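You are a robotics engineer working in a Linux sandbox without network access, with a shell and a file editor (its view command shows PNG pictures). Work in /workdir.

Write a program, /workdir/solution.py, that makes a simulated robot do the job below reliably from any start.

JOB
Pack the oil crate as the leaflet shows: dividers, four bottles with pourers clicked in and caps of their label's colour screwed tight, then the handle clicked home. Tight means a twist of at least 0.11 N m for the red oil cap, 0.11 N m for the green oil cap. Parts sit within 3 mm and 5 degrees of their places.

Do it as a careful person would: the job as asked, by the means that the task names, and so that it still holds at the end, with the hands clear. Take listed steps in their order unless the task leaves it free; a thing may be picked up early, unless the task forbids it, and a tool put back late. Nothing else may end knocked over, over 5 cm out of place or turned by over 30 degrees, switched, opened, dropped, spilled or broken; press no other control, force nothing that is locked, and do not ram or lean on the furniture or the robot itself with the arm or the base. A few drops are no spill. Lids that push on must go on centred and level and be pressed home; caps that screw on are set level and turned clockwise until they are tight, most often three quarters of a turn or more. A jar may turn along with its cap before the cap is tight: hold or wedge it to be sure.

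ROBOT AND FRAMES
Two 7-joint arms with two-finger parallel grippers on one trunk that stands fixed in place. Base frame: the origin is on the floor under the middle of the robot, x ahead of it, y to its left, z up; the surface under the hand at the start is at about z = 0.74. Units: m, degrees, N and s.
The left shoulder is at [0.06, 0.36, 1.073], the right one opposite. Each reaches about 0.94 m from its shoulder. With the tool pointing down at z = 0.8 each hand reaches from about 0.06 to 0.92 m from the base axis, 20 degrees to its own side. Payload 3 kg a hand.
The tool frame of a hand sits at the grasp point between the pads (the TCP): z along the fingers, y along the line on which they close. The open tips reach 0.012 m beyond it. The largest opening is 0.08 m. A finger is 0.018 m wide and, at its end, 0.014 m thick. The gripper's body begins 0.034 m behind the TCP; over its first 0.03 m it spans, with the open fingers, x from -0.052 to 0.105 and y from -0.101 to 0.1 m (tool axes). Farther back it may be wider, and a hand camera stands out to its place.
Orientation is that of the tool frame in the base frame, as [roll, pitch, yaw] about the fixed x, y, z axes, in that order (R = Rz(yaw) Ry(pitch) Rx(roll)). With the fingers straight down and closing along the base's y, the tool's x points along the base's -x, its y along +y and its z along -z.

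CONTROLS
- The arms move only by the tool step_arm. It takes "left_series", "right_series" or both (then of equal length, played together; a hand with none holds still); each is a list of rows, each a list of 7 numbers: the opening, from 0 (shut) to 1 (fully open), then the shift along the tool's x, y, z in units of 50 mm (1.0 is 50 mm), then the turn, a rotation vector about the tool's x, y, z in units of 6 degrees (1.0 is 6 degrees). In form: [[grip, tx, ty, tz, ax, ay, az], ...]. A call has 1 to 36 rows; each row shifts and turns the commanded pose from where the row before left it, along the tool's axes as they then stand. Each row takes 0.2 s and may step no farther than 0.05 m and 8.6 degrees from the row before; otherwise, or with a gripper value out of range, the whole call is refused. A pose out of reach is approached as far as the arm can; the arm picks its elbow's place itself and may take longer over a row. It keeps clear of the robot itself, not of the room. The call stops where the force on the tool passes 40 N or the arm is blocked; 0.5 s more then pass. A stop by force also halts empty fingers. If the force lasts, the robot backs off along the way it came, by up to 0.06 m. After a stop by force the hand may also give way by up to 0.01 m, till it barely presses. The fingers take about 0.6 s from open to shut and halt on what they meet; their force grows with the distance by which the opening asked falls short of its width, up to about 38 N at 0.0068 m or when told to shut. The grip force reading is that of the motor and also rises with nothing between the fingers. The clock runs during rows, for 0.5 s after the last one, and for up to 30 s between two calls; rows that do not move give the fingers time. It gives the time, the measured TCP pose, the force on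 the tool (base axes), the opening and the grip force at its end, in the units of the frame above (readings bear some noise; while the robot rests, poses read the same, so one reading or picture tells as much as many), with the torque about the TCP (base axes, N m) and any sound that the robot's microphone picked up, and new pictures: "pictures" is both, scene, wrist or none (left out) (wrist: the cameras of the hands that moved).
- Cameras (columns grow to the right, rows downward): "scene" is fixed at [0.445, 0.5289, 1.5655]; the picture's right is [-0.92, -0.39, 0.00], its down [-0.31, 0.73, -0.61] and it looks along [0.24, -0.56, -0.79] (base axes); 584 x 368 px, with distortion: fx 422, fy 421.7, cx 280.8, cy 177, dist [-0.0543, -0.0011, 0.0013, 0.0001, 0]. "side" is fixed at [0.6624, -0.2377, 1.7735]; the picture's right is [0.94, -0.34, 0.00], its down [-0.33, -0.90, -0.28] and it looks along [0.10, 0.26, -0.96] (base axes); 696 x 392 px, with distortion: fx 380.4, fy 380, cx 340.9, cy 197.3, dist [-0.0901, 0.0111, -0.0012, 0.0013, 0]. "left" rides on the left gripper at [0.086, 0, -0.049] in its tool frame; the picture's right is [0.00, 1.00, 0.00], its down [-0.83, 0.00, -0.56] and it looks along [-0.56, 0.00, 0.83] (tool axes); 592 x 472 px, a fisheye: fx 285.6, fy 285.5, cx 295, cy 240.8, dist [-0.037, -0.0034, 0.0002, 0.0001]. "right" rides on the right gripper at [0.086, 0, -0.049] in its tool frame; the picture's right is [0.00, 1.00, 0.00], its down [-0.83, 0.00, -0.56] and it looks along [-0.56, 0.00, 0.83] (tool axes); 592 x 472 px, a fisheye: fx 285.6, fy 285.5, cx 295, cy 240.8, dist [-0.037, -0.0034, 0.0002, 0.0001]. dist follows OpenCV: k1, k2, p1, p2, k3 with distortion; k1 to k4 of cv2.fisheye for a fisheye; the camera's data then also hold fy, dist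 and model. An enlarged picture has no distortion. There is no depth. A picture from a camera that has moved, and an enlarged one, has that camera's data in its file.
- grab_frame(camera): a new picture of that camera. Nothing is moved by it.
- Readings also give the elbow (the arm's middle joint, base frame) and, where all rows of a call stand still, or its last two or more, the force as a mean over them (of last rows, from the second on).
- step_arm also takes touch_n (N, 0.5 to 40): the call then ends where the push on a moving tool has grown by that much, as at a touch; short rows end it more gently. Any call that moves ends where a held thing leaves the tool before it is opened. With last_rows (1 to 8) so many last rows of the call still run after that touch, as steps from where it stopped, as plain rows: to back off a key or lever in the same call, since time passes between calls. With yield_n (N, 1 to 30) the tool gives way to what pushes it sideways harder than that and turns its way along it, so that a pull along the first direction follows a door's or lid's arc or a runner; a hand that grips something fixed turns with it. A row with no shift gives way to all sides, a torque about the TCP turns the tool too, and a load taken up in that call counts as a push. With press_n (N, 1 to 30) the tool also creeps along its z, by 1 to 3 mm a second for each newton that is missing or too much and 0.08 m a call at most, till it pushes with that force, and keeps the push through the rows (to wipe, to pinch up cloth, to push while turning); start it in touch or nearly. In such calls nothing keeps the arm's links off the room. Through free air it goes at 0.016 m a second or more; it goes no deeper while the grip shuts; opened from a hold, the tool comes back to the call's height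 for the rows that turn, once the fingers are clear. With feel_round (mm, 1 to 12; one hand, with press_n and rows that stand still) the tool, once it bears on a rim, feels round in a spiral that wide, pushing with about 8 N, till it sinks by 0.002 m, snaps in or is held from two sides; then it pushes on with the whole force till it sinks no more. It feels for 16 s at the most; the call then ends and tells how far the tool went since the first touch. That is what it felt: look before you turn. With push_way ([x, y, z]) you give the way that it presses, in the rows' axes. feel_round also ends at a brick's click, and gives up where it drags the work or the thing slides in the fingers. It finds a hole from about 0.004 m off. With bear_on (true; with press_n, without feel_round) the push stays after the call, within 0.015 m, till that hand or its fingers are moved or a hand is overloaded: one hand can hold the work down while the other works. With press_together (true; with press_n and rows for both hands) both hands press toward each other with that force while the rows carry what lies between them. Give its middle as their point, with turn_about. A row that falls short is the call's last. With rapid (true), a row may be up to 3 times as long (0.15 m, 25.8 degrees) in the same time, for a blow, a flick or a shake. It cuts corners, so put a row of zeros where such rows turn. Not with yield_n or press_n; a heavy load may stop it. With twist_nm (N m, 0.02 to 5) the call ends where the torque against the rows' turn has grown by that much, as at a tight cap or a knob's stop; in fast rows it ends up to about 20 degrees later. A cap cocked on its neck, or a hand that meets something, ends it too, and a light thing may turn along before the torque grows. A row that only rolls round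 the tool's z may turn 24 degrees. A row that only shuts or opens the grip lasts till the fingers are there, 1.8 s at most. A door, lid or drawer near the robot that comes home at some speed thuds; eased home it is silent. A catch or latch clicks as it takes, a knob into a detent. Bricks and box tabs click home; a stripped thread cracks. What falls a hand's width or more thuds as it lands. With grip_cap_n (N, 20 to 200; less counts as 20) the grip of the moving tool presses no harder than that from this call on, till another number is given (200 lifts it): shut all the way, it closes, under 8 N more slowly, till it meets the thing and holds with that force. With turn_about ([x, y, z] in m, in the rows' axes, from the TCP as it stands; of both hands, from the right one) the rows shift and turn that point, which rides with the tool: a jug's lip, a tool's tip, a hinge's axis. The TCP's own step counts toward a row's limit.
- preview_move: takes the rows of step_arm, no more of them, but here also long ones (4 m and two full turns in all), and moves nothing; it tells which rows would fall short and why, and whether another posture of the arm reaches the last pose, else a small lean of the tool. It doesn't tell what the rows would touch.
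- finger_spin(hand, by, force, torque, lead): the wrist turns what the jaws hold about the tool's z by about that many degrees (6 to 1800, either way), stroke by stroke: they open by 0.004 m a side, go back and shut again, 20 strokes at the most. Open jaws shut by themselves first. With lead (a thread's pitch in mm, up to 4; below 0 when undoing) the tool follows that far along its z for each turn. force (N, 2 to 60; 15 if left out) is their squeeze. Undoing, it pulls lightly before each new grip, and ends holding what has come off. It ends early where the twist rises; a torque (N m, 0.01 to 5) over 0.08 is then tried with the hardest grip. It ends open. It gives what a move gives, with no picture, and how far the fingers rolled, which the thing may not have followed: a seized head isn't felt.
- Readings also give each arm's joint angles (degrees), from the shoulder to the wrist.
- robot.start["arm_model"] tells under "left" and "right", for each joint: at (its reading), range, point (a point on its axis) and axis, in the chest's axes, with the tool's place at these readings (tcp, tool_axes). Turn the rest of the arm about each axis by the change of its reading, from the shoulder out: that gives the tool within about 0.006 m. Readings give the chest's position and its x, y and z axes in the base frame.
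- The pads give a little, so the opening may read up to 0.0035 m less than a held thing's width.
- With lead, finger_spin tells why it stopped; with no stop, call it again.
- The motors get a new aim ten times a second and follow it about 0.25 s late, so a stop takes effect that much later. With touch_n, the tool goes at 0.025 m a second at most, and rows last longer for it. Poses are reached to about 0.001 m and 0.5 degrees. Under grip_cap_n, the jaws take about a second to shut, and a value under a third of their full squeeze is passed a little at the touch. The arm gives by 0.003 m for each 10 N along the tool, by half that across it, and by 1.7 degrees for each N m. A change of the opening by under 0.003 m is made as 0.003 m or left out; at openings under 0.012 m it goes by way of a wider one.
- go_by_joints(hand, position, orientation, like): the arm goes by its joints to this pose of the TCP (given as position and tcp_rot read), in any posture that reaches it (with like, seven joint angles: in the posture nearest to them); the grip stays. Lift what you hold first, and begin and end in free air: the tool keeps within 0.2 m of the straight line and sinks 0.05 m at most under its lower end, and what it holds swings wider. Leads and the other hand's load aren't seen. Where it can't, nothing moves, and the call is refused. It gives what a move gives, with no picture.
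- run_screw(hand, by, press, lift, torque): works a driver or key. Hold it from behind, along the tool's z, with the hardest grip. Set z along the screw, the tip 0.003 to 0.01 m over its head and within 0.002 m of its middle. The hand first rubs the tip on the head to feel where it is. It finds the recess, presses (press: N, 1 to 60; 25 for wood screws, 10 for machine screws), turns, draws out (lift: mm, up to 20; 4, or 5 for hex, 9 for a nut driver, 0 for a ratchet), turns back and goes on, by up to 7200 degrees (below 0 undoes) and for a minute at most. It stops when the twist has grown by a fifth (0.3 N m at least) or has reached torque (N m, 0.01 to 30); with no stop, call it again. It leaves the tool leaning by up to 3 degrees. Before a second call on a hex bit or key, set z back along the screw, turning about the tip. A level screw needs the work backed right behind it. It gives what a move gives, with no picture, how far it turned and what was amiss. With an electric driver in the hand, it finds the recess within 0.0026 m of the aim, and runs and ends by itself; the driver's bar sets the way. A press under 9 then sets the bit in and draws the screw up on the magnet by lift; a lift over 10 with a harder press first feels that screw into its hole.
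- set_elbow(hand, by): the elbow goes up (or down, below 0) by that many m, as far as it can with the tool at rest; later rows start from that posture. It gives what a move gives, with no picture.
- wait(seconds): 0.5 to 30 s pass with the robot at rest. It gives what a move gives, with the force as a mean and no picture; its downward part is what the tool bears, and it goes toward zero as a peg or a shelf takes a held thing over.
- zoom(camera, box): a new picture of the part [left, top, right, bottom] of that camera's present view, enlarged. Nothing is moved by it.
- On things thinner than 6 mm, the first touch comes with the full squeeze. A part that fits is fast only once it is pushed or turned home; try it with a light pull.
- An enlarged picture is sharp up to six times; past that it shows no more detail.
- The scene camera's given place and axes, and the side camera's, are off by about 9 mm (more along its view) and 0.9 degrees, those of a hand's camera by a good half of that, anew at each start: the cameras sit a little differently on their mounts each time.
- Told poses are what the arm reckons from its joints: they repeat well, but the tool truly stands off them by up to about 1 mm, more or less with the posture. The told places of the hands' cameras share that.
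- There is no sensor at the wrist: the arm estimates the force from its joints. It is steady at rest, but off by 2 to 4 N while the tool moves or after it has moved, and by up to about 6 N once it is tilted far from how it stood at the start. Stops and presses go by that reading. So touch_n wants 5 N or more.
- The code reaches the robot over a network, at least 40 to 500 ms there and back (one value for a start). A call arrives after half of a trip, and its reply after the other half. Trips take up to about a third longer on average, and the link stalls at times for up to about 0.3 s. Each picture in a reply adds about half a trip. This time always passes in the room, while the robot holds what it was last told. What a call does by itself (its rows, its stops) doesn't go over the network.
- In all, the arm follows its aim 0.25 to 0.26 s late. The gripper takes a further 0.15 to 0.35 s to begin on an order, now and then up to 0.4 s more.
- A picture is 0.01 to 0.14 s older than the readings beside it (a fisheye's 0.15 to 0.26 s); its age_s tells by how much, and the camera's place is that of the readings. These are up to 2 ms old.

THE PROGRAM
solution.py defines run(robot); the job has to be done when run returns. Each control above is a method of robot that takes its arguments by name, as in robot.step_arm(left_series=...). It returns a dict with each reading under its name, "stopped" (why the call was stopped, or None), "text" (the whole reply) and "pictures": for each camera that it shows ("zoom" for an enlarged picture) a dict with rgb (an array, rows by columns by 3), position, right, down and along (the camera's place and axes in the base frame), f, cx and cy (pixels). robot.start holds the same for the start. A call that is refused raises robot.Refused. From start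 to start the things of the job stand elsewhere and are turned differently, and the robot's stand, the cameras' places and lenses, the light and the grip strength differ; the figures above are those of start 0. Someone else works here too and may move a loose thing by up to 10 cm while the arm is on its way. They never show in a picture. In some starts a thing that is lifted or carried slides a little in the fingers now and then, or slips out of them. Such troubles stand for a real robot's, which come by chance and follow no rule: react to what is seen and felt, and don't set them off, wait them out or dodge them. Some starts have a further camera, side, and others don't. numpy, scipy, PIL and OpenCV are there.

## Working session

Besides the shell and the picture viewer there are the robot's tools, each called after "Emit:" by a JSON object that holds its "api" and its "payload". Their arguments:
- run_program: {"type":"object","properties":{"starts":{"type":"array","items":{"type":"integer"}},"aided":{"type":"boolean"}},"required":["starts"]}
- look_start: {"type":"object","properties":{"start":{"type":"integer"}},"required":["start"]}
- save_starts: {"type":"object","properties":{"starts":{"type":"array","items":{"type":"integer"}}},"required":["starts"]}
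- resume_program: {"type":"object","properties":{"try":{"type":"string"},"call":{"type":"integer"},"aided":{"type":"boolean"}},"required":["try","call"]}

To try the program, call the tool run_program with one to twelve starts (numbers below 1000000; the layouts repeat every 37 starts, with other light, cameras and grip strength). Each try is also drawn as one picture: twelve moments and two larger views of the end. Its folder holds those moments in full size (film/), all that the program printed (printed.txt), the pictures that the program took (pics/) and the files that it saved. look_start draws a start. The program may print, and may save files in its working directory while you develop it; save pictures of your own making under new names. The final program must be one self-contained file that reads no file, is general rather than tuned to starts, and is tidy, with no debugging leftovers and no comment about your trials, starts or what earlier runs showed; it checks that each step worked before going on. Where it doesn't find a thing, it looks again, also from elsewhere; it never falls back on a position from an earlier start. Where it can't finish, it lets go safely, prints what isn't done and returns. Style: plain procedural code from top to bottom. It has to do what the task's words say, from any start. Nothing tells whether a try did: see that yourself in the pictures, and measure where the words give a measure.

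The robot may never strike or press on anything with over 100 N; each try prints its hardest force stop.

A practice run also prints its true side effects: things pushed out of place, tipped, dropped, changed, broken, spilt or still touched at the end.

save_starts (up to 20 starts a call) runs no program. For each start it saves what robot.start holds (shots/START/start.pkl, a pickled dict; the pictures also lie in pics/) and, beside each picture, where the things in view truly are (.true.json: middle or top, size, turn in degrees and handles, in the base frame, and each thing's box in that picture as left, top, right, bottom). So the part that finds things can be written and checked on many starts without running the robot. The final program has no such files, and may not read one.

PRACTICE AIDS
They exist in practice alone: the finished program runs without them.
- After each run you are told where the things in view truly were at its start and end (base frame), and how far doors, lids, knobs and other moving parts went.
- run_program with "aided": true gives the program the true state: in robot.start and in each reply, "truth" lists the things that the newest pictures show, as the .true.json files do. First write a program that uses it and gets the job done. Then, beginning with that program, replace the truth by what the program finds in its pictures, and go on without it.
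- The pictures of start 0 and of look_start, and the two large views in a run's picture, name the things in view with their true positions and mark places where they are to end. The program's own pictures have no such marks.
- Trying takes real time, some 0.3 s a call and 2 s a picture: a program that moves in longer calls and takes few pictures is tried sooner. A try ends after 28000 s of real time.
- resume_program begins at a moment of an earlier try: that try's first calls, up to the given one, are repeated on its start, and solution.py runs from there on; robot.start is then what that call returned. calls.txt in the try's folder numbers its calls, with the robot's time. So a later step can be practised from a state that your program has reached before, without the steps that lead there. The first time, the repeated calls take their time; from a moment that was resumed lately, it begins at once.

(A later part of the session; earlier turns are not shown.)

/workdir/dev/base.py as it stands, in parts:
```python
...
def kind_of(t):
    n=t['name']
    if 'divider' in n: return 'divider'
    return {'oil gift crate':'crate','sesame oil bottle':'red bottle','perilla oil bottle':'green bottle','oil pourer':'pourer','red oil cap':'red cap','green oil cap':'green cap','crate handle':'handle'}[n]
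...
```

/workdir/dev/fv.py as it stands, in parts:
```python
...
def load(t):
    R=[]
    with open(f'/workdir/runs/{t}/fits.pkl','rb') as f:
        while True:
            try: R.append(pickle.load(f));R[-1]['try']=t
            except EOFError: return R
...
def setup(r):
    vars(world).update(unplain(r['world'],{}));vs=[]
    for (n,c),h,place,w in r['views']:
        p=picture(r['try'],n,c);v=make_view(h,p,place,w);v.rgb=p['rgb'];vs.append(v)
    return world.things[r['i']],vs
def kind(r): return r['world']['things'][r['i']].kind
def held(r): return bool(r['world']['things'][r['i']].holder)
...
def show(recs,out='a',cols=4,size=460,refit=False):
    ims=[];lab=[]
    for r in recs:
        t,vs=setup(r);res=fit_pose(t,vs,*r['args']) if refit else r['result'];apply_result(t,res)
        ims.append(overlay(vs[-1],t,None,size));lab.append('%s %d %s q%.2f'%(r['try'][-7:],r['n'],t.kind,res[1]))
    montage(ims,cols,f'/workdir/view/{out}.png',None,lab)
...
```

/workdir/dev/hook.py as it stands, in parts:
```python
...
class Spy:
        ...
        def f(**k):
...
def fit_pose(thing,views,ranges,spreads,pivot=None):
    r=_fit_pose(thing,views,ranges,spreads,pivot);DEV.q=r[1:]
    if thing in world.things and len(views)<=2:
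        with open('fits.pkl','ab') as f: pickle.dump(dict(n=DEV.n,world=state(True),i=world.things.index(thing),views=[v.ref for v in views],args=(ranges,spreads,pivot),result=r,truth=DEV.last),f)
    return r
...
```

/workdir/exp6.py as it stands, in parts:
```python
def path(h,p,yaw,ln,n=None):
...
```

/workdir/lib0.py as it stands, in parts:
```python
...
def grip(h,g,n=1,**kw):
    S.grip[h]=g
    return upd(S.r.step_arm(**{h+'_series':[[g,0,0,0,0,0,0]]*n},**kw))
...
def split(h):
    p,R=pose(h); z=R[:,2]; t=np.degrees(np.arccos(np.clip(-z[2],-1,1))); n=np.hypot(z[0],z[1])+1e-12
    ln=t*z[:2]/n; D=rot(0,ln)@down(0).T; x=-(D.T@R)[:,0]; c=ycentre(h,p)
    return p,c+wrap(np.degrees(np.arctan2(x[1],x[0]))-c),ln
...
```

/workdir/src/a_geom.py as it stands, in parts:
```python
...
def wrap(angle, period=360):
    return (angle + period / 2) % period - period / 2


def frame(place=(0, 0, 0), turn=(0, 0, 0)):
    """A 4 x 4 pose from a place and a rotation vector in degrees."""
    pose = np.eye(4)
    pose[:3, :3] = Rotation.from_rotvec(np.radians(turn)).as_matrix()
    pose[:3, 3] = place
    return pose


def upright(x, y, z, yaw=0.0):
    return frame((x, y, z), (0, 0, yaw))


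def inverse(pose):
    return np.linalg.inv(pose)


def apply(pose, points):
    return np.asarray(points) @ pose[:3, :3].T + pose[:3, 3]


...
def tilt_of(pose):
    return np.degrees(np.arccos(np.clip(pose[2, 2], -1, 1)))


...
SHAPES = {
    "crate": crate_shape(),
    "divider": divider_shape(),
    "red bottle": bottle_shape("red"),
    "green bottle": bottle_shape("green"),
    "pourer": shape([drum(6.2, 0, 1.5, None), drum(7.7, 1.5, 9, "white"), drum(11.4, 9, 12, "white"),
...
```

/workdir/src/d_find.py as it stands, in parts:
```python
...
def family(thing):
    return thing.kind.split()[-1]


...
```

Emit:
{"api": "run_program", "payload": {"starts": [5,18,31,6], "aided": true}}

```text
start 5: the program ran to its end; ended at 1315 s after 472 calls; force stops 0; side effects: none; picture: runs/028_start5/film.png
truly, at the start (base frame, m): oil gift crate middle [0.642, 0.004, 0.773], turned 103.0 degrees; slotted divider middle [0.695, 0.285, 0.773], turned -90.0 degrees; slotted divider middle [0.74, 0.285, 0.773], turned -90.0 degrees; sesame oil bottle middle [0.625, 0.319, 0.809], turned 6.0 degrees; sesame oil bottle middle [0.627, -0.287, 0.809], turned 3.0 degrees; perilla oil bottle middle [0.62, 0.194, 0.809], turned 68.0 degrees; perilla oil bottle middle [0.654, -0.205, 0.809], turned 116.0 degrees; oil pourer middle [0.562, 0.344, 0.756], turned -45.0 degrees; red oil cap middle [0.537, 0.214, 0.76], turned -124.0 degrees; oil pourer middle [0.55, -0.253, 0.756], turned -90.0 degrees; red oil cap middle [0.52, -0.14, 0.76], turned -90.0 degrees; oil pourer middle [0.447, 0.242, 0.751], turned -63.0 degrees; green oil cap middle [0.496, 0.303, 0.76], turned 27.0 degrees; oil pourer middle [0.582, -0.184, 0.756], turned 25.0 degrees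; green oil cap middle [0.492, -0.252, 0.76], turned -33.0 degrees; crate handle middle [0.73, -0.225, 0.825], turned -90.0 degrees
truly, at the end (base frame, m): oil gift crate middle [0.624, -0.039, 0.773], turned 45.0 degrees; slotted divider middle [0.625, -0.04, 0.776], turned -135.0 degrees; slotted divider middle [0.625, -0.039, 0.776], turned -45.0 degrees; sesame oil bottle middle [0.586, -0.039, 0.812], turned -133.0 degrees; sesame oil bottle middle [0.626, -0.002, 0.812], turned 45.0 degrees; perilla oil bottle middle [0.662, -0.039, 0.812], turned 45.0 degrees; perilla oil bottle middle [0.624, -0.077, 0.812], turned 45.0 degrees; red oil cap middle [0.626, -0.002, 0.879], turned 146.0 degrees; red oil cap middle [0.586, -0.039, 0.879], turned -90.0 degrees; green oil cap middle [0.662, -0.039, 0.879], turned 114.0 degrees; green oil cap middle [0.624, -0.077, 0.879], turned -34.0 degrees; crate handle middle [0.624, -0.039, 0.856], turned -135.0 degrees; divider tray middle [0.625, 0.285, 0.748], turned -90.0 degrees; handle tray middle [0.617, -0.254, 0.752], turned -91.0 degrees
Trouble: the left arm doesn't reach its aim.
Trouble: the red cap isn't seen in its place.
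Trouble: the red cap isn't seen in its place.
The crate is packed.
VERDICT 18 ['red bottle [ 0. -3.  0.] y0 t0', 'pourer [ 0. -3.  0.] y0 t0', 'red cap [ 0. -3.  0.] y0 t0']

start 18: the program ran to its end; ended at 284 s after 66 calls; force stops 0; side effects: none; picture: runs/028_start18/film.png
truly, at the start (base frame, m): oil gift crate middle [0.759, -0.035, 0.773], turned 44.0 degrees; slotted divider middle [0.795, 0.235, 0.773], turned -90.0 degrees; slotted divider middle [0.84, 0.235, 0.773], turned -90.0 degrees; sesame oil bottle middle [0.681, 0.312, 0.809], turned -173.0 degrees; sesame oil bottle middle [0.721, -0.336, 0.809], turned -92.0 degrees; perilla oil bottle middle [0.735, 0.151, 0.809], turned -48.0 degrees; perilla oil bottle middle [0.706, -0.266, 0.809], turned -175.0 degrees; oil pourer middle [0.623, 0.4, 0.75], turned 12.0 degrees; red oil cap middle [0.62, 0.15, 0.76], turned -90.0 degrees; oil pourer middle [0.67, -0.336, 0.756], turned 6.0 degrees; red oil cap middle [0.626, -0.086, 0.755], turned 147.0 degrees; oil pourer middle [0.554, 0.185, 0.751], turned 127.0 degrees; green oil cap middle [0.604, 0.297, 0.76], turned -143.0 degrees; oil pourer middle [0.631, -0.211, 0.756], turned -168.0 degrees; green oil cap middle [0.685, -0.392, 0.76], turned 54.0 degrees; crate handle middle [0.832, -0.289, 0.825], turned -92.0 degrees
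truly, at the end (base frame, m): oil gift crate middle [0.759, -0.035, 0.773], turned 44.0 degrees; slotted divider middle [0.795, 0.235, 0.773], turned -90.0 degrees; slotted divider middle [0.84, 0.235, 0.773], turned -90.0 degrees; sesame oil bottle middle [0.681, 0.312, 0.809], turned -173.0 degrees; sesame oil bottle middle [0.721, -0.336, 0.809], turned -92.0 degrees; perilla oil bottle middle [0.735, 0.151, 0.809], turned -48.0 degrees; perilla oil bottle middle [0.706, -0.266, 0.809], turned -175.0 degrees; oil pourer middle [0.623, 0.4, 0.75], turned 12.0 degrees; red oil cap middle [0.62, 0.15, 0.76], turned -90.0 degrees; oil pourer middle [0.67, -0.336, 0.756], turned 6.0 degrees; red oil cap middle [0.626, -0.086, 0.755], turned 147.0 degrees; oil pourer middle [0.554, 0.185, 0.751], turned 127.0 degrees; green oil cap middle [0.604, 0.297, 0.76], turned -143.0 degrees; oil pourer middle [0.631, -0.211, 0.756], turned -168.0 degrees; green oil cap middle [0.685, -0.392, 0.76], turned 54.0 degrees; crate handle middle [0.832, -0.289, 0.825], turned -92.0 degrees
Trouble: the pourer can't be made out.
Trouble: the pourer can't be made out.
Trouble: the pourer can't be made out.
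Trouble: the pourer can't be made out.
Trouble: the pourer can't be made out.
Not done: divider, divider, green bottle, red bottle, green bottle, red bottle, pourer, pourer, pourer, pourer, green cap, red cap, green cap, red cap, handle.
VERDICT 16 15

start 31: the program ran to its end; ended at 1040 s after 353 calls; force stops 0; side effects: none; picture: runs/028_start31/film.png
truly, at the start (base frame, m): oil gift crate middle [0.804, -0.139, 0.773], turned -129.0 degrees; slotted divider middle [0.845, 0.135, 0.773], turned -90.0 degrees; slotted divider middle [0.89, 0.135, 0.773], turned -90.0 degrees; sesame oil bottle middle [0.81, 0.23, 0.809], turned -95.0 degrees; sesame oil bottle middle [0.77, -0.433, 0.809], turned 97.0 degrees; perilla oil bottle middle [0.79, 0.042, 0.809], turned -132.0 degrees; perilla oil bottle middle [0.759, -0.356, 0.809], turned -95.0 degrees; oil pourer middle [0.717, 0.2, 0.756], turned 49.0 degrees; red oil cap middle [0.641, 0.139, 0.76], turned -6.0 degrees; oil pourer middle [0.683, -0.428, 0.756], turned -95.0 degrees; red oil cap middle [0.668, -0.229, 0.755], turned 148.0 degrees; oil pourer middle [0.678, 0.055, 0.756], turned -37.0 degrees; green oil cap middle [0.648, 0.244, 0.76], turned 71.0 degrees; oil pourer middle [0.665, -0.361, 0.756], turned 141.0 degrees; green oil cap middle [0.703, -0.504, 0.76], turned 122.0 degrees; crate handle middle [0.865, -0.415, 0.825], turned -95.0 degrees
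truly, at the end (base frame, m): oil gift crate middle [0.642, -0.063, 0.773], turned -106.0 degrees; slotted divider middle [0.642, -0.062, 0.776], turned -106.0 degrees; slotted divider middle [0.642, -0.062, 0.776], turned -16.0 degrees; sesame oil bottle middle [0.624, -0.03, 0.812], turned -105.0 degrees; sesame oil bottle middle [0.609, -0.08, 0.812], turned -106.0 degrees; perilla oil bottle middle [0.661, -0.096, 0.812], turned -104.0 degrees; perilla oil bottle middle [0.676, -0.044, 0.812], turned -106.0 degrees; red oil cap middle [0.609, -0.08, 0.879], turned 22.0 degrees; red oil cap middle [0.624, -0.03, 0.879], turned 178.0 degrees; green oil cap middle [0.676, -0.044, 0.879], turned 13.0 degrees; green oil cap middle [0.661, -0.096, 0.879], turned 151.0 degrees; crate handle middle [0.642, -0.063, 0.856], turned -106.0 degrees
Trouble: the crate isn't where it was.
The crate is packed.
VERDICT 15 []

start 6: the program ran to its end; ended at 283 s after 66 calls; force stops 0; side effects: none; picture: runs/028_start6/film.png
truly, at the start (base frame, m): oil gift crate middle [0.732, -0.173, 0.773], turned 56.0 degrees; slotted divider middle [0.795, 0.085, 0.773], turned -90.0 degrees; slotted divider middle [0.84, 0.085, 0.773], turned -90.0 degrees; sesame oil bottle middle [0.745, 0.148, 0.809], turned 28.0 degrees; sesame oil bottle middle [0.738, -0.484, 0.809], turned -169.0 degrees; perilla oil bottle middle [0.688, 0.012, 0.809], turned -120.0 degrees; perilla oil bottle middle [0.733, -0.368, 0.809], turned 162.0 degrees; oil pourer middle [0.621, 0.137, 0.756], turned 25.0 degrees; red oil cap middle [0.601, 0.053, 0.76], turned -144.0 degrees; oil pourer middle [0.729, -0.427, 0.756], turned 178.0 degrees; red oil cap middle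 [0.649, -0.358, 0.76], turned -6.0 degrees; oil pourer middle [0.537, -0.022, 0.75], turned -138.0 degrees; green oil cap middle [0.595, 0.192, 0.76], turned -128.0 degrees; oil pourer middle [0.662, -0.451, 0.756], turned 132.0 degrees; green oil cap middle [0.559, -0.336, 0.755], turned 142.0 degrees; crate handle middle [0.833, -0.436, 0.825], turned -92.0 degrees
truly, at the end (base frame, m): oil gift crate middle [0.732, -0.173, 0.773], turned 56.0 degrees; slotted divider middle [0.795, 0.085, 0.773], turned -90.0 degrees; slotted divider middle [0.84, 0.085, 0.773], turned -90.0 degrees; sesame oil bottle middle [0.745, 0.148, 0.809], turned 28.0 degrees; sesame oil bottle middle [0.738, -0.484, 0.809], turned -169.0 degrees; perilla oil bottle middle [0.688, 0.012, 0.809], turned -120.0 degrees; perilla oil bottle middle [0.733, -0.368, 0.809], turned 162.0 degrees; oil pourer middle [0.621, 0.137, 0.756], turned 25.0 degrees; red oil cap middle [0.601, 0.053, 0.76], turned -144.0 degrees; oil pourer middle [0.729, -0.427, 0.756], turned 178.0 degrees; red oil cap middle [0.649, -0.358, 0.76], turned -6.0 degrees; oil pourer middle [0.537, -0.022, 0.75], turned -138.0 degrees; green oil cap middle [0.595, 0.192, 0.76], turned -128.0 degrees; oil pourer middle [0.662, -0.451, 0.756], turned 132.0 degrees; green oil cap middle [0.559, -0.336, 0.755], turned 142.0 degrees; crate handle middle [0.833, -0.436, 0.825], turned -92.0 degrees
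Trouble: the pourer can't be made out.
Trouble: the pourer can't be made out.
Trouble: the pourer can't be made out.
Trouble: the pourer can't be made out.
Trouble: the pourer can't be made out.
Not done: divider, divider, green bottle, red bottle, green bottle, red bottle, pourer, pourer, pourer, pourer, green cap, red cap, green cap, red cap, handle.
VERDICT 16 15
```

```bash
cd /workdir; python tools/sm.py 028
```

```text
028_start18 281s: 7 STOCK missing [] [('pourer', [0.622, 0.401, 0.751], 112)] | 12 TROUBLE the pourer can't be made out | 19 STOCK missing [] [('pourer', [0.622, 0.4, 0.751], 112)] | 24 TROUBLE the pourer can't be made out | 31 STOCK missing [] [('pourer', [0.622, 0.401, 0.751], 112)] | 36 TROUBLE the pourer can't be made out | 43 STOCK missing [] [('pourer', [0.622, 0.401, 0.751], 112)] | 48 TROUBLE the pourer can't be made out | 55 STOCK missing [] [('pourer', [0.622, 0.402, 0.751], 112)] | 60 TROUBLE the pourer can't be made out | 66 VERDICT 16 ['divider OUT', 'divider OUT', 'red bottle OUT', 'red bottle OUT', 'green bottle OUT', 'green bottle OUT', 'pourer OUT', 'red cap OUT', 'po
028_start31 1038s: 38 TROUBLE the crate isn't where it was | 164 grip pourer True q 0.70 n 152 change [-2.6 0.2 -0.7] [0.9 3.6 0. ] err [ 0.4 -0.3 0.2] yaw 0.0 tilt 3.8/2 | 353 VERDICT 15 []
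028_start5 1313s: 15 grip divider True q 0.53 n 254 change [-3.4 0. 7.3] [-0.3 -7.9 0.4] err [-0.1 1.1 7.7] yaw -0.6 tilt 8.2/8 | 17 grip divider True q 0.69 n 188 change [2.5 0.1 5. ] [-0. 2.6 0.1] err [-0.6 4. 4. ] yaw -1.1 tilt 2.4/1 | 21 EASE divider False h 58.6 wiggles ['0.8669>1.6'] | 28 EASE divider False h 58.3 wiggles ['0.8650>0.8'] | 35 EASE divider False h 58.2 wiggles ['0.8645>0.5'] | 42 EASE divider False h 59.0 wiggles ['0.8640>0.3'] | 45 grip divider True q 0.45 n 142 change [ 2.4 0. -4.8] [ 0.1 -5.6 -0. ] err [-3.7 15.7 11.1] yaw 0.2 tilt 5.7/14 | 52 EASE divider False h 55.5 wiggles ['0.8561>0.8'] | 56 grip divider True q 0.44 n 140 change [-5.2 -0. 6. ] [ 0.1 -3.5 -0.2] err [-4.5 18.4 8.2] yaw -0.4 tilt 3.7/27 | 67 EASE divider False h 47.9 wiggles ['0.8613>2.7', '0.8582>2.6', '0.8553 | 70 grip divider True q 0.63 n 218 change [-4.1 0. 1.4] [ 0. -13.2 0.1] err [-1.8 6.9 0.9] yaw 0.1 tilt 13.2/25 | 77 EASE divider False h 51.5 wiggles ['0.8613>0.8'] | 80 grip divider True q 0.81 n 226 change [ 0.9 -0. -1.3] [ 0.2 -13.2 0.1] err [ 0.5 -0.1 -0.9] yaw -0.0 tilt 12.9/13 | 83 TROUBLE the left arm doesn't reach its aim | 90 EASE divider False h 2.1 wiggles ['0.8070>-0.3'] | 113 EASE divider True h 0.4 wiggles ['0.8519>3.0'] | 305 TROUBLE the red cap isn't seen in its place | 326 TROUBLE the red cap isn't seen in its place | 382 EASE green cap False h 14.0 wiggles ['0.9039>0.9'] | 385 grip green cap True q 0.64 n 124 change [-0.2 -0. -0.1] [-0.5 5.8 -0. ] err [ 0.1 -0.7 0.2] yaw 0.0 tilt 6.1/7 | 389 EASE green cap False h 13.4 wiggles ['0.9041>1.9'] | 393 grip green cap True q 0.58 n 128 change [ 0.5 -0. -0.9] [-0.3 3.9 -0. ] err [-0.9 -0.6 1.1] yaw 0.0 tilt 4.0/6 | 397 EASE green cap False h 13.3 wiggles ['0.9012>0.0'] | 411 HOME green cap False [-2.3 -0.1 10.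 ] ([0.626, -0.039], 46.0 | 472 VERDICT 18 ['red bottle [ 0. -3. 0.] y0 t0', 'pourer [ 0. -3. 0.] y0 t0', 'red cap [ 0. -3. 0.] y0 t0']
028_start6 280s: 7 STOCK missing [] [('pourer', [0.535, -0.021, 0.752], 70)] | 12 TROUBLE the pourer can't be made out | 19 STOCK missing [] [('pourer', [0.535, -0.021, 0.752], 70)] | 24 TROUBLE the pourer can't be made out | 31 STOCK missing [] [('pourer', [0.535, -0.02, 0.752], 70)] | 36 TROUBLE the pourer can't be made out | 43 STOCK missing [] [('pourer', [0.535, -0.021, 0.752], 70)] | 48 TROUBLE the pourer can't be made out | 55 STOCK missing [] [('pourer', [0.535, -0.022, 0.752], 70)] | 60 TROUBLE the pourer can't be made out | 66 VERDICT 16 ['divider OUT', 'divider OUT', 'red bottle OUT', 'red bottle OUT', 'green bottle OUT', 'green bottle OUT', 'pourer OUT', 'red cap OUT', 'po
```

```bash
cd /workdir && cut -c1-190 runs/028_start5/log.txt | sed 's/^\([0-9]*\) [0-9]*s */\1 /' | awk '$1<=116' | grep -v "STATE\|width" | sed 's/stopped in row [0-9]* ([a-z]* hand): //'
```

```text
7 STOCK missing [] []
7 TAKE left divider [0.695, 0.256, 0.792] yaw -90 lean 0 -> seat [0.647, -0.024, 0.795] yaw -77 lean 0 cost 2.9
9 locate divider True q 0.88 n 149 moved [ 0.6  0.3 -0.2] err [ 0.1 -0.3 -0.2] yaw -0.3 tilt 0.0/0
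11 l  {'touch_n': 8} [0.6958, 0.2565, 0.7921] [-179.9, 0.0, 89.6] F [-0.3, 1.1, 1.5] w 0.0231 []
15 grip divider True q 0.53 n 254 change [-3.4  0.   7.3] [-0.3 -7.9  0.4] err [-0.1  1.1  7.7] yaw -0.6 tilt 8.2/8
15 locate crate True q 0.83 n 354 moved [ 0.7 -0.2 -0.6] err [-0.6 -0.5 -0.6] yaw 0.3 tilt 0.0/0
17 grip divider True q 0.69 n 188 change [2.5 0.1 5. ] [-0.   2.6  0.1] err [-0.6  4.   4. ] yaw -1.1 tilt 2.4/1
17 locate crate True q 0.83 n 309 moved [ 0.  -0.  -0.1] err [-0.6 -0.5 -0.7] yaw 0.2 tilt 0.0/0
21 EASE divider False h 58.6 wiggles ['0.8669>1.6']
24 grip divider True q 0.66 n 170 change [ 2.3  0.  -0.8] [ 0.   2.4 -0.2] err [-2.4  9.4  6.9] yaw -0.6 tilt 2.3/5
24 locate crate True q 0.81 n 331 moved [-0.  -0.3  0. ] err [-0.7  0.2 -0.6] yaw 0.2 tilt 0.0/0
28 EASE divider False h 58.3 wiggles ['0.8650>0.8']
31 grip divider True q 0.44 n 128 change [1.9 0.  0. ] [-0.   2.3 -0.1] err [-2.5 13.   7.9] yaw -0.7 tilt 2.1/9
31 locate crate True q 0.82 n 338 moved [ 0.5 -0.4 -0.1] err [-0.1 -0.1 -0.7] yaw 0.2 tilt 0.0/0
35 EASE divider False h 58.2 wiggles ['0.8645>0.5']
38 grip divider True q 0.44 n 122 change [ 1.6  0.  -1.1] [-0.   1.7 -0. ] err [-4.1 15.5 10.1] yaw -0.7 tilt 1.8/11
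38 locate crate True q 0.84 n 337 moved [ 0.  -0.4 -0. ] err [-0.1 -0.6 -0.7] yaw 0.3 tilt 0.0/0
42 EASE divider False h 59.0 wiggles ['0.8640>0.3']
45 grip divider True q 0.45 n 142 change [ 2.4  0.  -4.8] [ 0.1 -5.6 -0. ] err [-3.7 15.7 11.1] yaw 0.2 tilt 5.7/14
45 locate crate True q 0.84 n 341 moved [ 0.2 -0.4  0.2] err [-0.9  0.  -0.6] yaw 0.3 tilt 0.0/0
52 EASE divider False h 55.5 wiggles ['0.8561>0.8']
56 grip divider True q 0.44 n 140 change [-5.2 -0.   6. ] [ 0.1 -3.5 -0.2] err [-4.5 18.4  8.2] yaw -0.4 tilt 3.7/27
56 locate crate True q 0.84 n 366 moved [  3.5 -15.3  -0.1] err [-0.4 -0.3 -0.6] yaw 0.1 tilt 0.0/0
62 l  {'touch_n': 6} [0.6523, -0.0442, 0.8586] [-179.8, -8.1, 102.3] F [-0.9, -0.4, 0.2] w 0.0041 ['TOUCH']
65 l  {'touch_n': 6} [0.6515, -0.0434, 0.8555] [-179.7, -8.1, 102.3] F [-0.7, 0.0, 1.3] w 0.0041 ['TOUCH']
67 EASE divider False h 47.9 wiggles ['0.8613>2.7', '0.8582>2.6', '0.8553>0.8']
70 grip divider True q 0.63 n 218 change [-4.1  0.   1.4] [  0.  -13.2   0.1] err [-1.8  6.9  0.9] yaw 0.1 tilt 13.2/25
70 locate crate True q 0.84 n 378 moved [  3.8 -12.5  -0.2] err [-0.6  0.2 -0.8] yaw -0.1 tilt 0.0/0
75 l  {'touch_n': 6} [0.6558, -0.0543, 0.8614] [179.9, -21.1, 100.1] F [-0.3, -0.1, 0.4] w 0.0041 ['TOUCH']
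77 EASE divider False h 51.5 wiggles ['0.8613>0.8']
80 grip divider True q 0.81 n 226 change [ 0.9 -0.  -1.3] [  0.2 -13.2   0.1] err [ 0.5 -0.1 -0.9] yaw -0.0 tilt 12.9/13
80 locate crate True q 0.84 n 308 moved [ 1.7 -1.6 -0.3] err [-0.9 -0.5 -1.1] yaw 0.1 tilt 0.0/0
83 TROUBLE the left arm doesn't reach its aim
88 l  {'touch_n': 6} [0.6946, 0.2558, 0.8078] [179.8, -34.2, 90.1] F [0.5, -1.2, 0.9] w 0.0041 ['TOUCH']
90 EASE divider False h 2.1 wiggles ['0.8070>-0.3']
99 STOCK missing [] []
99 TAKE left divider [0.692, 0.256, 0.792] yaw -90 lean 5 -> seat [0.655, -0.055, 0.795] yaw -82 lean 0 cost 2.5
101 locate divider True q 0.84 n 149 moved [-0.4  0.6 -0.1] err [0.4 0.6 0. ] yaw -0.6 tilt 4.2/4
103 l  {'touch_n': 8} [0.6925, 0.2557, 0.7918] [175.6, -0.3, 89.2] F [-0.5, 0.9, 1.8] w 0.0228 []
107 grip divider True q 0.82 n 268 change [-0.   0.2  0.2] [-0.2  0.   0.1] err [ 0.3 -0.6  0.1] yaw 0.2 tilt 0.6/0
107 locate crate True q 0.79 n 345 moved [ 0.2  0.3 -0.7] err [-0.9 -0.4 -0.7] yaw 0.6 tilt 0.0/0
113 l  {'touch_n': 6} [0.6548, -0.0557, 0.7949] [-180.0, -0.1, 98.7] F [0.3, 1.4, 1.6] w 0.0044 ['TOUCH']
113 EASE divider True h 0.4 wiggles ['0.8519>3.0']
```

```bash
cd /workdir && cut -c1-210 runs/028_start5/log.txt | sed 's/^\([0-9]*\) [0-9]*s */\1 /' | awk '$1>116' | grep "HOME\|TROUBLE\|finger_spin\|False\|TAKE.*handle\|handle" | sed "s/{'hand.*lead': 3}//"; grep -B3 -A3 TROUBLE runs/028_start31/log.txt | cut -c1-200; cd dev; python fv.py 028_start5:15,17,45,56,70,80,305,326 028_start31:38 && python -c "
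import cv2;i=cv2.imread('/workdir/view/a.png');cv2.imwrite('/workdir/view/a.png',cv2.resize(i,None,fx=.75,fy=.75,interpolation=cv2.INTER_AREA));print(i.shape)"
```

```text
117 HOME divider True [ 0.3 -1.2 -0.1] ([0.651, -0.027], 98.0)
133 HOME divider True [ 0.5 -0.1 -0.4] ([0.651, -0.027], 98.0)
149 HOME green bottle True [ 0.6 -0.8  0.2] ([0.651, -0.027], 98.0)
165 HOME red bottle True [0.2 0.9 0.5] ([0.65, -0.027], 98.0)
184 HOME red bottle True [ 0.3 -2.   0.5] ([0.65, -0.027], 98.0)
202 HOME green bottle True [-0.8  1.6 -0.1] ([0.65, -0.027], 98.0)
223 HOME pourer True [0.2 0.9 0.2] ([0.651, -0.027], 98.0)
242 HOME pourer True [1.5 0.1 0.5] ([0.651, -0.027], 98.0)
261 HOME pourer True [0.8 1.1 0.5] ([0.651, -0.027], 98.0)
283 HOME pourer True [0.8 0.1 1.1] ([0.651, -0.027], 98.0)
298 l finger_spin  [0.6211, -0.0052, 0.8948] [179.7, -0.8, -65.1] F [0.5, 0.4, 1.4] w 0.0483 ['fingers rolled: 990.0', 'strokes: 7']
299 l finger_spin  [0.6219, -0.0051, 0.8943] [179.9, 0.2, 73.3] F [-0.7, 0.6, 0.1] w 0.0486 ['fingers rolled: 202.0', 'strokes: 4', 's
305 locate crate False q 0.31 n 162 moved [0. 0. 0.] err [ 7.1  6.5 -0.8] yaw 17.1 tilt 0.0/0
305 TROUBLE the red cap isn't seen in its place
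320 r finger_spin  [0.6228, -0.0022, 0.8914] [179.8, -0.1, 177.3] F [-0.4, -0.3, -1.9] w 0.0476 ['fingers rolled: 1.0', 'strokes: 2'
326 locate crate False q 0.29 n 117 moved [0. 0. 0.] err [9.4 3.7 0. ] yaw 18.7 tilt 0.0/0
326 TROUBLE the red cap isn't seen in its place
341 r finger_spin  [0.6225, -0.0, 0.8912] [180.0, 0.2, 162.1] F [-1.4, -0.7, 0.6] w 0.0476 ['fingers rolled: 8.0', 'strokes: 2', 'st
347 HOME red cap True [-0.2  0.6  0.8] ([0.627, -0.039], 47.0)
362 r finger_spin  [0.627, -0.0761, 0.8945] [179.6, 0.2, 74.9] F [0.9, -0.5, 0.2] w 0.0479 ['fingers rolled: 1070.0', 'strokes: 7']
363 r finger_spin  [0.6266, -0.0757, 0.895] [-179.9, -0.4, -116.9] F [-1.6, 0.8, 0.6] w 0.0483 ['fingers rolled: 2.0', 'strokes: 2', 
369 HOME green cap True [-0.8  0.   2. ] ([0.626, -0.038], 46.0)
382 EASE green cap False h 14.0 wiggles ['0.9039>0.9']
389 EASE green cap False h 13.4 wiggles ['0.9041>1.9']
397 EASE green cap False h 13.3 wiggles ['0.9012>0.0']
411 HOME green cap False [-2.3 -0.1 10. ] ([0.626, -0.039], 46.0)
418 l finger_spin  [0.6614, -0.0374, 0.8941] [179.9, -0.2, -67.0] F [-0.2, -0.3, 1.0] w 0.0483 ['fingers rolled: 1030.0', 'strokes: 
419 l finger_spin  [0.6619, -0.0377, 0.8945] [-179.9, 0.2, 128.2] F [0.1, 0.8, 0.8] w 0.0486 ['fingers rolled: 34.0', 'strokes: 2', '
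425 HOME green cap True [-1.2 -0.3  1.8] ([0.624, -0.039], 47.0)
440 l finger_spin  [0.5858, -0.0405, 0.8926] [-180.0, -0.2, -76.8] F [-0.6, 0.9, -0.1] w 0.0486 ['fingers rolled: 1040.0', 'strokes:
441 l finger_spin  [0.5858, -0.0402, 0.8926] [-179.6, 0.4, 124.2] F [-0.4, 0.5, 0.2] w 0.0483 ['fingers rolled: 32.0', 'strokes: 2', 
447 HOME red cap True [-0.6  0.8  1.3] ([0.624, -0.039], 45.0)
447 TAKE right handle [0.724, -0.25, 0.895] yaw 88 lean 0 -> seat [0.624, -0.04, 0.925] yaw 45 lean 0 cost 0.1
449 locate handle True q 0.65 n 166 moved [-1.3 -4.4 -0.1] err [-0.5  0.5 -0.1] yaw 0.2 tilt 0.0/0
455 grip handle True q 0.55 n 276 change [ 0.1  0.  -0.1] [ 0.1 -0.1  0.1] err [ 0.2  0.5 -1.1] yaw -0.2 tilt 0.3/0
460 EASE handle True h 1.6 wiggles []
466 locate handle True q 0.62 n 332 moved [0.5 0.7 0.4] err [ 1.   0.6 -0.2] yaw 0.1 tilt 0.0/0
466 HOME handle True [0.5 0.7 0.4] ([0.624, -0.039], 45.0)
35 115s STATE stage 0 cpu 56
35 115s TAKE right crate [0.744, -0.125, 0.798] yaw 51 lean 0 -> table [0.585, -0.096, 0.798] yaw 81 lean 0 cost 0.0
38 133s   locate crate False q 0.20 n 337 moved [0. 0. 0.] err [ 86.4 -34.5   0. ] yaw -2.0 tilt 0.0/0
38 133s TROUBLE the crate isn't where it was
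45 156s   locate crate False q 0.17 n 1527 moved [0. 0. 0.] err [ 86.4 -34.5   0. ] yaw -2.0 tilt 0.0/0
45 156s STOCK missing [] []
45 156s STATE stage 0 cpu 66
(2300, 1840, 3)
```

```bash
cd /workdir && cut -c1-190 runs/028_start5/log.txt | sed 's/^\([0-9]*\) [0-9]*s */\1 /' | awk '$1>=369 && $1<=419' | grep -v "STATE\|width\|locate crate" | sed 's/stopped in row [0-9]* ([a-z]* hand): //'; cd dev; python - <<'E'
from fv import *
last=None
for r in load('028_start5'):
    T=r['truth'];C=[t for t in T if 'gift' in t['name']]
    if not C or r['n']<200 or r['n']==last: continue
    last=r['n'];back=inverse(upright(*C[0]['centre'][:2],.74,C[0]['yaw']))
    B=sorted([(apply(back,t['centre'])[:2]*1e3).round(0).astype(int).tolist()+[int(wrap(t['yaw']-C[0]['yaw'],180))] for t in T if 'bottle' in t['name']],key=lambda p:(p[0]>0,p[1]>0))
    if r['n'] in (202,283,291,305,316,326,337,347,369,425,447,466): print(r['n'],C[0]['yaw'],B)
E
python fv.py 028_start5:15,17,45,56,80,107; python - <<'E'
import sys;sys.path.insert(0,'/workdir/dev')
from fv import *
show([r for r in load('028_start5') if r['n'] in (15,17,45,56,80,107) and held(r)],'a',3,500)
E
```

```text
369 locate green cap True q 0.77 n 140 moved [-0.8  0.   2. ] err [-0.6 -0.8  1.4] yaw 0.0 tilt 0.0/0
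369 HOME green cap True [-0.8  0.   2. ] ([0.626, -0.038], 46.0)
369 TAKE left green cap [0.495, 0.303, 0.772] yaw -90 lean 0 -> seat [0.665, -0.037, 0.891] yaw 2 lean 0 cost 0.6
372 locate green cap True q 0.71 n 68 moved [ 1.6 -1.1  0.3] err [ 0.9 -1.1  0.3] yaw 0.0 tilt 0.0/0
374 l  {'touch_n': 8} [0.4959, 0.3016, 0.7718] [-179.9, 0.1, 90.2] F [-0.5, 1.3, 1.0] w 0.0479 []
378 grip green cap True q 0.75 n 128 change [ 1.1  0.1 -1.4] [ 0.1 -0.2  0. ] err [-0.7 -0.3 -0.2] yaw 0.0 tilt 0.2/0
378 locate pourer True q 0.74 n 202 moved [-0.3 -0.7 -0. ] err [ 0.9 -0.  -1. ] yaw 0.0 tilt 0.0/0
382 EASE green cap False h 14.0 wiggles ['0.9039>0.9']
385 grip green cap True q 0.64 n 124 change [-0.2 -0.  -0.1] [-0.5  5.8 -0. ] err [ 0.1 -0.7  0.2] yaw 0.0 tilt 6.1/7
385 locate pourer True q 0.79 n 202 moved [ 0.5  0.3 -0.1] err [ 0.5 -0.1 -1.2] yaw 0.0 tilt 0.0/0
389 EASE green cap False h 13.4 wiggles ['0.9041>1.9']
393 grip green cap True q 0.58 n 128 change [ 0.5 -0.  -0.9] [-0.3  3.9 -0. ] err [-0.9 -0.6  1.1] yaw 0.0 tilt 4.0/6
393 locate pourer True q 0.77 n 202 moved [-0.5 -0.  -0.2] err [ 0.8 -0.1 -1.2] yaw 0.0 tilt 0.0/0
397 EASE green cap False h 13.3 wiggles ['0.9012>0.0']
400 grip green cap True q 0.60 n 128 change [-0.6 -0.   0.7] [0.1 1.4 0. ] err [-1.  -0.1  0.9] yaw 0.0 tilt 1.6/2
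400 locate pourer True q 0.80 n 204 moved [-0.2  0.4 -0.1] err [ 0.8  0.2 -1.2] yaw 0.0 tilt 0.0/0
405 l  {'touch_n': 6} [0.6645, -0.0373, 0.9004] [-179.2, 10.8, -178.6] F [-0.9, 1.2, 1.1] w 0.0313 ['TOUCH']
407 l  {'touch_n': 6} [0.6644, -0.0365, 0.8987] [-179.2, 10.9, -178.1] F [-0.7, -0.8, 1.3] w 0.0313 ['TOUCH']
407 EASE green cap True h 10.4 wiggles []
411 locate green cap True q 0.81 n 134 moved [-2.3 -0.1 -0.2] err [-0.6  0.   0.3] yaw 0.0 tilt 0.0/0
411 HOME green cap False [-2.3 -0.1 10. ] ([0.626, -0.039], 46.0)
411 TAKE left green cap [0.661, -0.038, 0.9] yaw -88 lean 0 -> seat [0.664, -0.038, 0.89] yaw -88 lean 0 cost 0.9
413 locate green cap True q 0.82 n 68 moved [ 0.5 -0.   0.1] err [-0.2 -0.   0.4] yaw 0.0 tilt 0.0/0
415 l  {'touch_n': 8} [0.6612, -0.0382, 0.9007] [-180.0, -0.2, 91.8] F [-0.4, -0.5, 2.0] w 0.0483 []
417 l  {'press_n': 5} [0.6618, -0.0382, 0.9004] [-179.8, -0.2, 63.0] F [-0.2, 1.8, 5.4] w 0.0309 []
418 l finger_spin {'hand': 'left', 'by': 1500, 'force': 20, 'torque': 0.25, 'lead': 3} [0.6614, -0.0374, 0.8941] [179.9, -0.2, -67.0] F [-0.2, -0.3, 1.0] w 0.0483 ['fingers rolled:
419 l finger_spin {'hand': 'left', 'by': 500, 'force': 20, 'torque': 0.25, 'lead': 3} [0.6619, -0.0377, 0.8945] [-179.9, 0.2, 128.2] F [0.1, 0.8, 0.8] w 0.0486 ['fingers rolled: 34
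202 98.0 [[-26, -27, 0], [-27, 27, 0], [25, -28, 0], [25, 27, 0]]
283 98.0 [[-26, -28, 0], [-27, 27, 0], [27, -27, 0], [25, 27, 0]]
291 98.0 [[-26, -28, 0], [-27, 27, 0], [27, -27, 0], [25, 27, 0]]
305 81.0 [[-27, -28, 0], [-27, 27, 0], [27, -27, 0], [26, 26, -1]]
326 62.0 [[-27, -27, 0], [-26, 28, 0], [27, -27, 0], [28, 27, 0]]
347 47.0 [[-26, -27, 0], [-27, 27, 0], [27, -26, 0], [26, 27, 0]]
369 46.0 [[-26, -26, 3], [-27, 27, 0], [26, -27, 0], [26, 26, 0]]
425 47.0 [[-26, -27, 0], [-26, 26, 0], [26, -26, 0], [27, 27, 0]]
447 45.0 [[-28, -26, 0], [-27, 27, 2], [27, -27, 0], [27, 25, 0]]
466 45.0 [[-27, -27, 0], [-27, 27, 2], [27, -27, 0], [28, 25, 0]]
```

View /workdir/view/a.png

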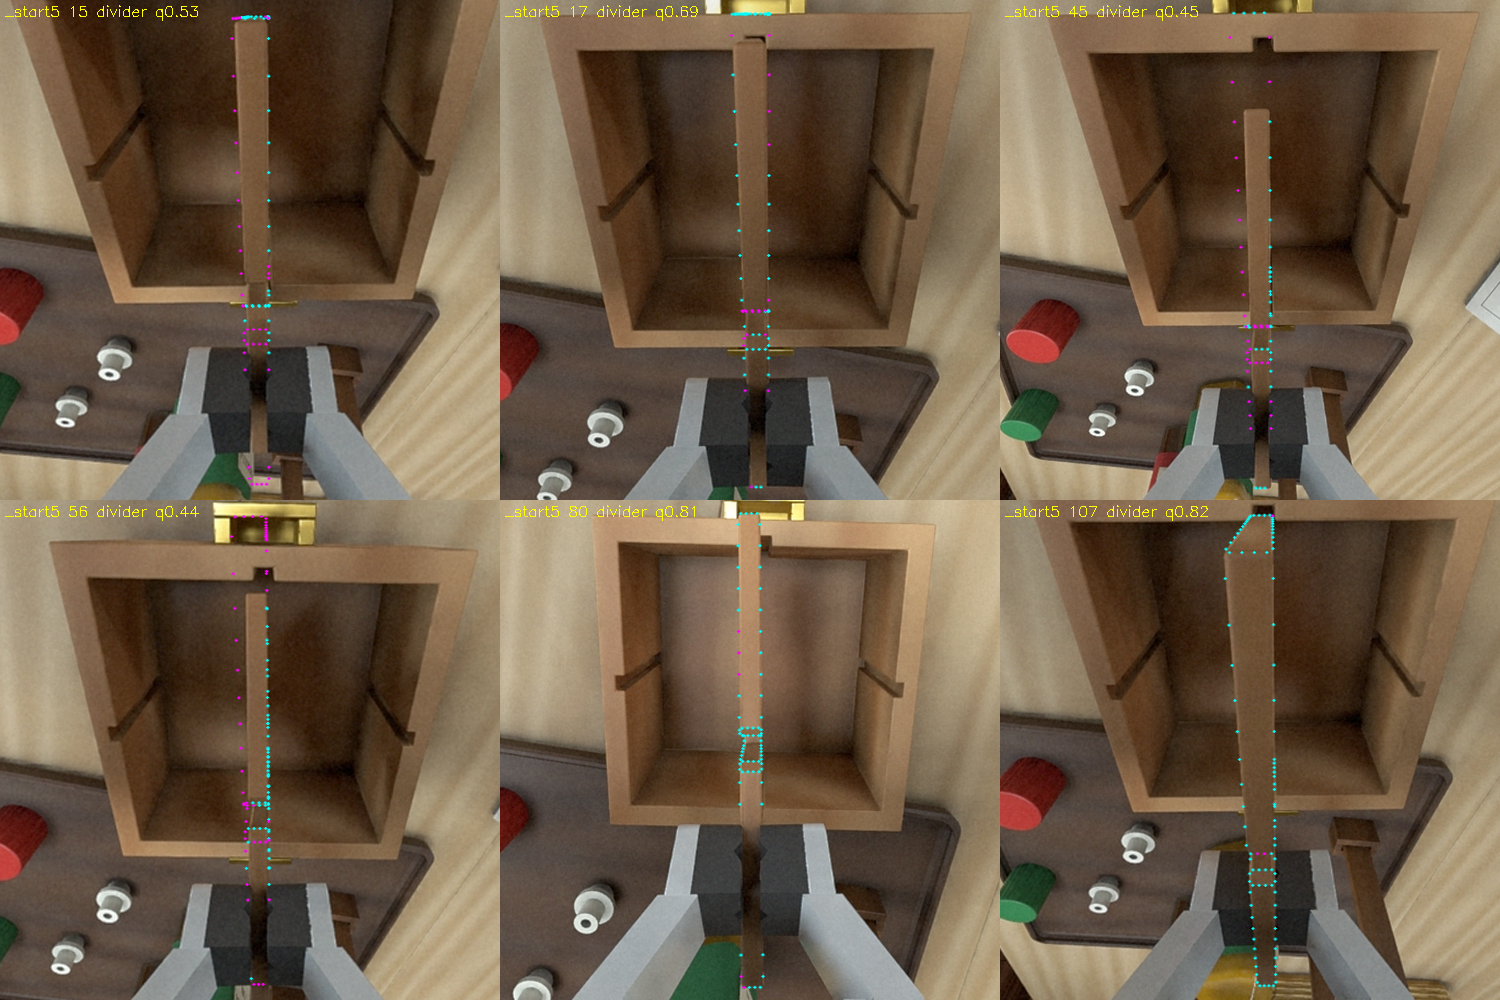

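```bash
cd /workdir/dev; cat > t10.py <<'E'
from fv import *
TZ={'pourer':-.0005}
def true_of(r,t,P):
    m=apply(P,SHAPES[t.kind].middle);c=[x for x in r['truth'] if kind_of(x)==t.kind] if all('tray' not in x['name'] for x in r['truth']) else [x for x in r['truth'] if 'tray' not in x['name'] and kind_of(x)==t.kind]
    x=min(c,key=lambda x:np.linalg.norm(x['centre']-m));return m-x['centre'],x
if __name__=='__main__':
  out={}
  for tr in sys.argv[1:]:
    R=load(tr)
    for i,r in enumerate(R):
        if held(r) and kind(r).split()[-1] in('cap','pourer'):
            same=[x for x in R if x['n']==r['n'] and not held(x) and kind(x)!='crate']
            if not same: continue
            t,vs=setup(r);g=fit_pose(t,vs,*r['args'])[0];T=vs[0].tool;e1,x=true_of(r,t,T@g)
            if x['tilt']>2: continue
            p,vs=setup(same[-1]);e2,_=true_of(same[-1],p,fit_pose(p,vs,*same[-1]['args'])[0]);e2[2]-=TZ.get(p.kind,0)
            out.setdefault(family(t),[]).append(np.r_[e1@T[:3,:3],e2@T[:3,:3],(e1-e2)@T[:3,:3]]*1e3)
  for k,v in out.items(): v=np.array(v);print(k,len(v),'\n mean',v.mean(0).round(2),'\n std',v.std(0).round(2),'\n',v[:,6].round(1))
E
python t10.py 026_start4 027_start4 028_start5 028_start31
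cat > t11.py <<'E'
from t10 import *
R=[r for tr in ('028_start5','028_start31','025_start4','025_start20','025_start31') for r in load(tr) if held(r) and kind(r)=='divider']
seen=set()
for r in R:
    if (r['try'],r['n']) in seen: continue
    seen.add((r['try'],r['n']));t,vs=setup(r);g0=t.grip.copy();T=vs[0].tool;res=[];t0=time.time()
    for dz,dp in [(0,0)]+[(z,p) for z in (0,.008,.016) for p in (-14,0,14) if z or p]:
        t.grip=frame((0,0,dz),(0,dp,0))@g0
        g,q,n=fit_pose(t,vs,(0.005,0,0.005,0,8,0),(0.002,0.0002,0.002,0.3,3,0.3),np.eye(4));e,x=true_of(r,t,T@g);res.append((q,n,(e@T[:3,:3]*1e3).round(1)[[0,2]],min(tilt_of(T@g),180-tilt_of(T@g))))
    b=max(res,key=lambda x:x[0]);f=lambda b:'q%.2f n%d e%s t%.1f'%b
    print(r['try'][-7:],r['n'],'true tilt',x['tilt'],'| first',f(res[0]),'| best',f(b),'| 2nd',f(sorted([x for x in res if np.abs(x[2]-b[2]).max()>1.5]or[b],key=lambda x:-x[0])[0]),'%.1fs'%(time.time()-t0))
E
python t11.py
```

```text
pourer 16 
 mean [-0.28 -0.14 -0.51 -0.37 -0.21  0.37  0.1   0.07 -0.88] 
 std [0.36 0.37 0.34 0.64 0.63 0.53 0.73 0.52 0.43] 
 [-0.5  0.1 -0.7 -0.1 -0.7 -0.4  0.1  0.4 -0.5  0.6  0.8  1.3  1.7  0.4  0.1 -1. ]
cap 14 
 mean [ 0.22 -0.15 -0.65 -0.74 -0.01  0.18  0.96 -0.14 -0.82] 
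 std [0.58 0.35 0.45 0.56 0.36 0.63 0.71 0.39 0.61] 
 [ 1.2  1.6  1.3  0.6  0.7 -0.3  1.9  1.6  1.5  1.1  0.1  1.7 -0.4  0.9]
_start5 15 true tilt 8 | first q0.51 n258 e[  1.4 -10.8] t7.6 | best q0.67 n250 e[-0.  -0.2] t7.4 | 2nd q0.62 n251 e[ 6.8 -4.8] t3.9 1.5s
_start5 17 true tilt 1 | first q0.69 n188 e[ 4.6 -3.5] t2.4 | best q0.69 n188 e[ 4.6 -3.5] t2.4 | 2nd q0.65 n188 e[4.  3.1] t2.5 1.2s
_start5 24 true tilt 5 | first q0.52 n118 e[10.8 -6. ] t3.4 | best q0.71 n120 e[0.3 0. ] t5.0 | 2nd q0.54 n168 e[ 4.5 -0.1] t3.0 1.1s
_start5 31 true tilt 9 | first q0.48 n180 e[13.5 -7.3] t2.0 | best q0.66 n134 e[-0.3  0.2] t8.6 | 2nd q0.62 n192 e[13.3  3.2] t2.0 1.2s
_start5 38 true tilt 11 | first q0.60 n174 e[16.3 -9.9] t2.0 | best q0.62 n138 e[ 4.7 -3.7] t8.7 | 2nd q0.61 n230 e[13.   0.6] t6.5 1.3s
_start5 45 true tilt 14 | first q0.45 n142 e[ 16.  -11.4] t5.6 | best q0.50 n254 e[16.7 12.4] t7.8 | 2nd q0.50 n144 e[16.8 -1.2] t4.9 1.2s
_start5 56 true tilt 27 | first q0.43 n144 e[19.5 -6.8] t3.8 | best q0.61 n230 e[9.9 4.7] t19.9 | 2nd q0.56 n236 e[11.7  8. ] t10.9 1.3s
_start5 70 true tilt 25 | first q0.58 n222 e[8.4 1.7] t8.4 | best q0.65 n222 e[ 6.9 -0.6] t14.7 | 2nd q0.64 n232 e[ 4.7 10.5] t17.3 1.5s
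_start5 80 true tilt 13 | first q0.78 n226 e[-0.5  2.3] t10.6 | best q0.81 n230 e[-0.5  0.7] t13.0 | 2nd q0.78 n226 e[-0.5  2.3] t10.6 1.3s
_start5 107 true tilt 0 | first q0.81 n268 e[-0.6 -0.1] t0.6 | best q0.81 n268 e[-0.6 -0.1] t0.6 | 2nd q0.65 n250 e[-0.9  3.5] t0.8 1.5s
_start5 124 true tilt 180 | first q0.69 n226 e[0.1 0.5] t0.6 | best q0.69 n228 e[0.1 0.6] t0.6 | 2nd q0.61 n222 e[0.  2.3] t4.4 1.4s
start31 65 true tilt 1 | first q0.60 n224 e[ 0.3 -1. ] t0.9 | best q0.60 n224 e[ 0.3 -1. ] t0.9 | 2nd q0.46 n210 e[0.1 3.2] t6.7 1.4s
start31 81 true tilt 180 | first q0.60 n174 e[-0.1  0.5] t1.1 | best q0.60 n174 e[-0.1  0.5] t1.1 | 2nd q0.42 n190 e[ 1.9 14.2] t12.8 1.3s
_start4 28 true tilt 0 | first q0.74 n236 e[ 0.3 -0.7] t0.3 | best q0.74 n236 e[ 0.3 -0.7] t0.3 | 2nd q0.56 n220 e[-0.  3.] t4.5 1.4s
_start4 42 true tilt 180 | first q0.49 n246 e[0.1 0.2] t0.2 | best q0.61 n222 e[ 1.5 15.9] t10.0 | 2nd q0.56 n190 e[ 1. 18.] t10.4 1.5s
start20 28 true tilt 0 | first q0.72 n180 e[-0.8 -1.1] t0.1 | best q0.72 n180 e[-0.8 -1.1] t0.1 | 2nd q0.61 n164 e[-1.4  2.9] t5.0 1.2s
start20 44 true tilt 180 | first q0.41 n164 e[ 0.5 -1.6] t0.1 | best q0.44 n144 e[ 0.3 -0.8] t0.3 | 2nd q0.39 n142 e[2. 2.] t3.5 1.1s
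start31 56 true tilt 1 | first q0.58 n218 e[-1.4 -0.3] t1.2 | best q0.58 n218 e[-1.4 -0.3] t1.2 | 2nd q0.39 n216 e[-0.9  1.8] t4.8 1.5s
start31 58 true tilt 0 | first q0.56 n224 e[ 0.1 -1.2] t0.3 | best q0.56 n224 e[ 0.1 -1.2] t0.3 | 2nd q0.42 n210 e[-0.   2.8] t6.5 1.6s
```

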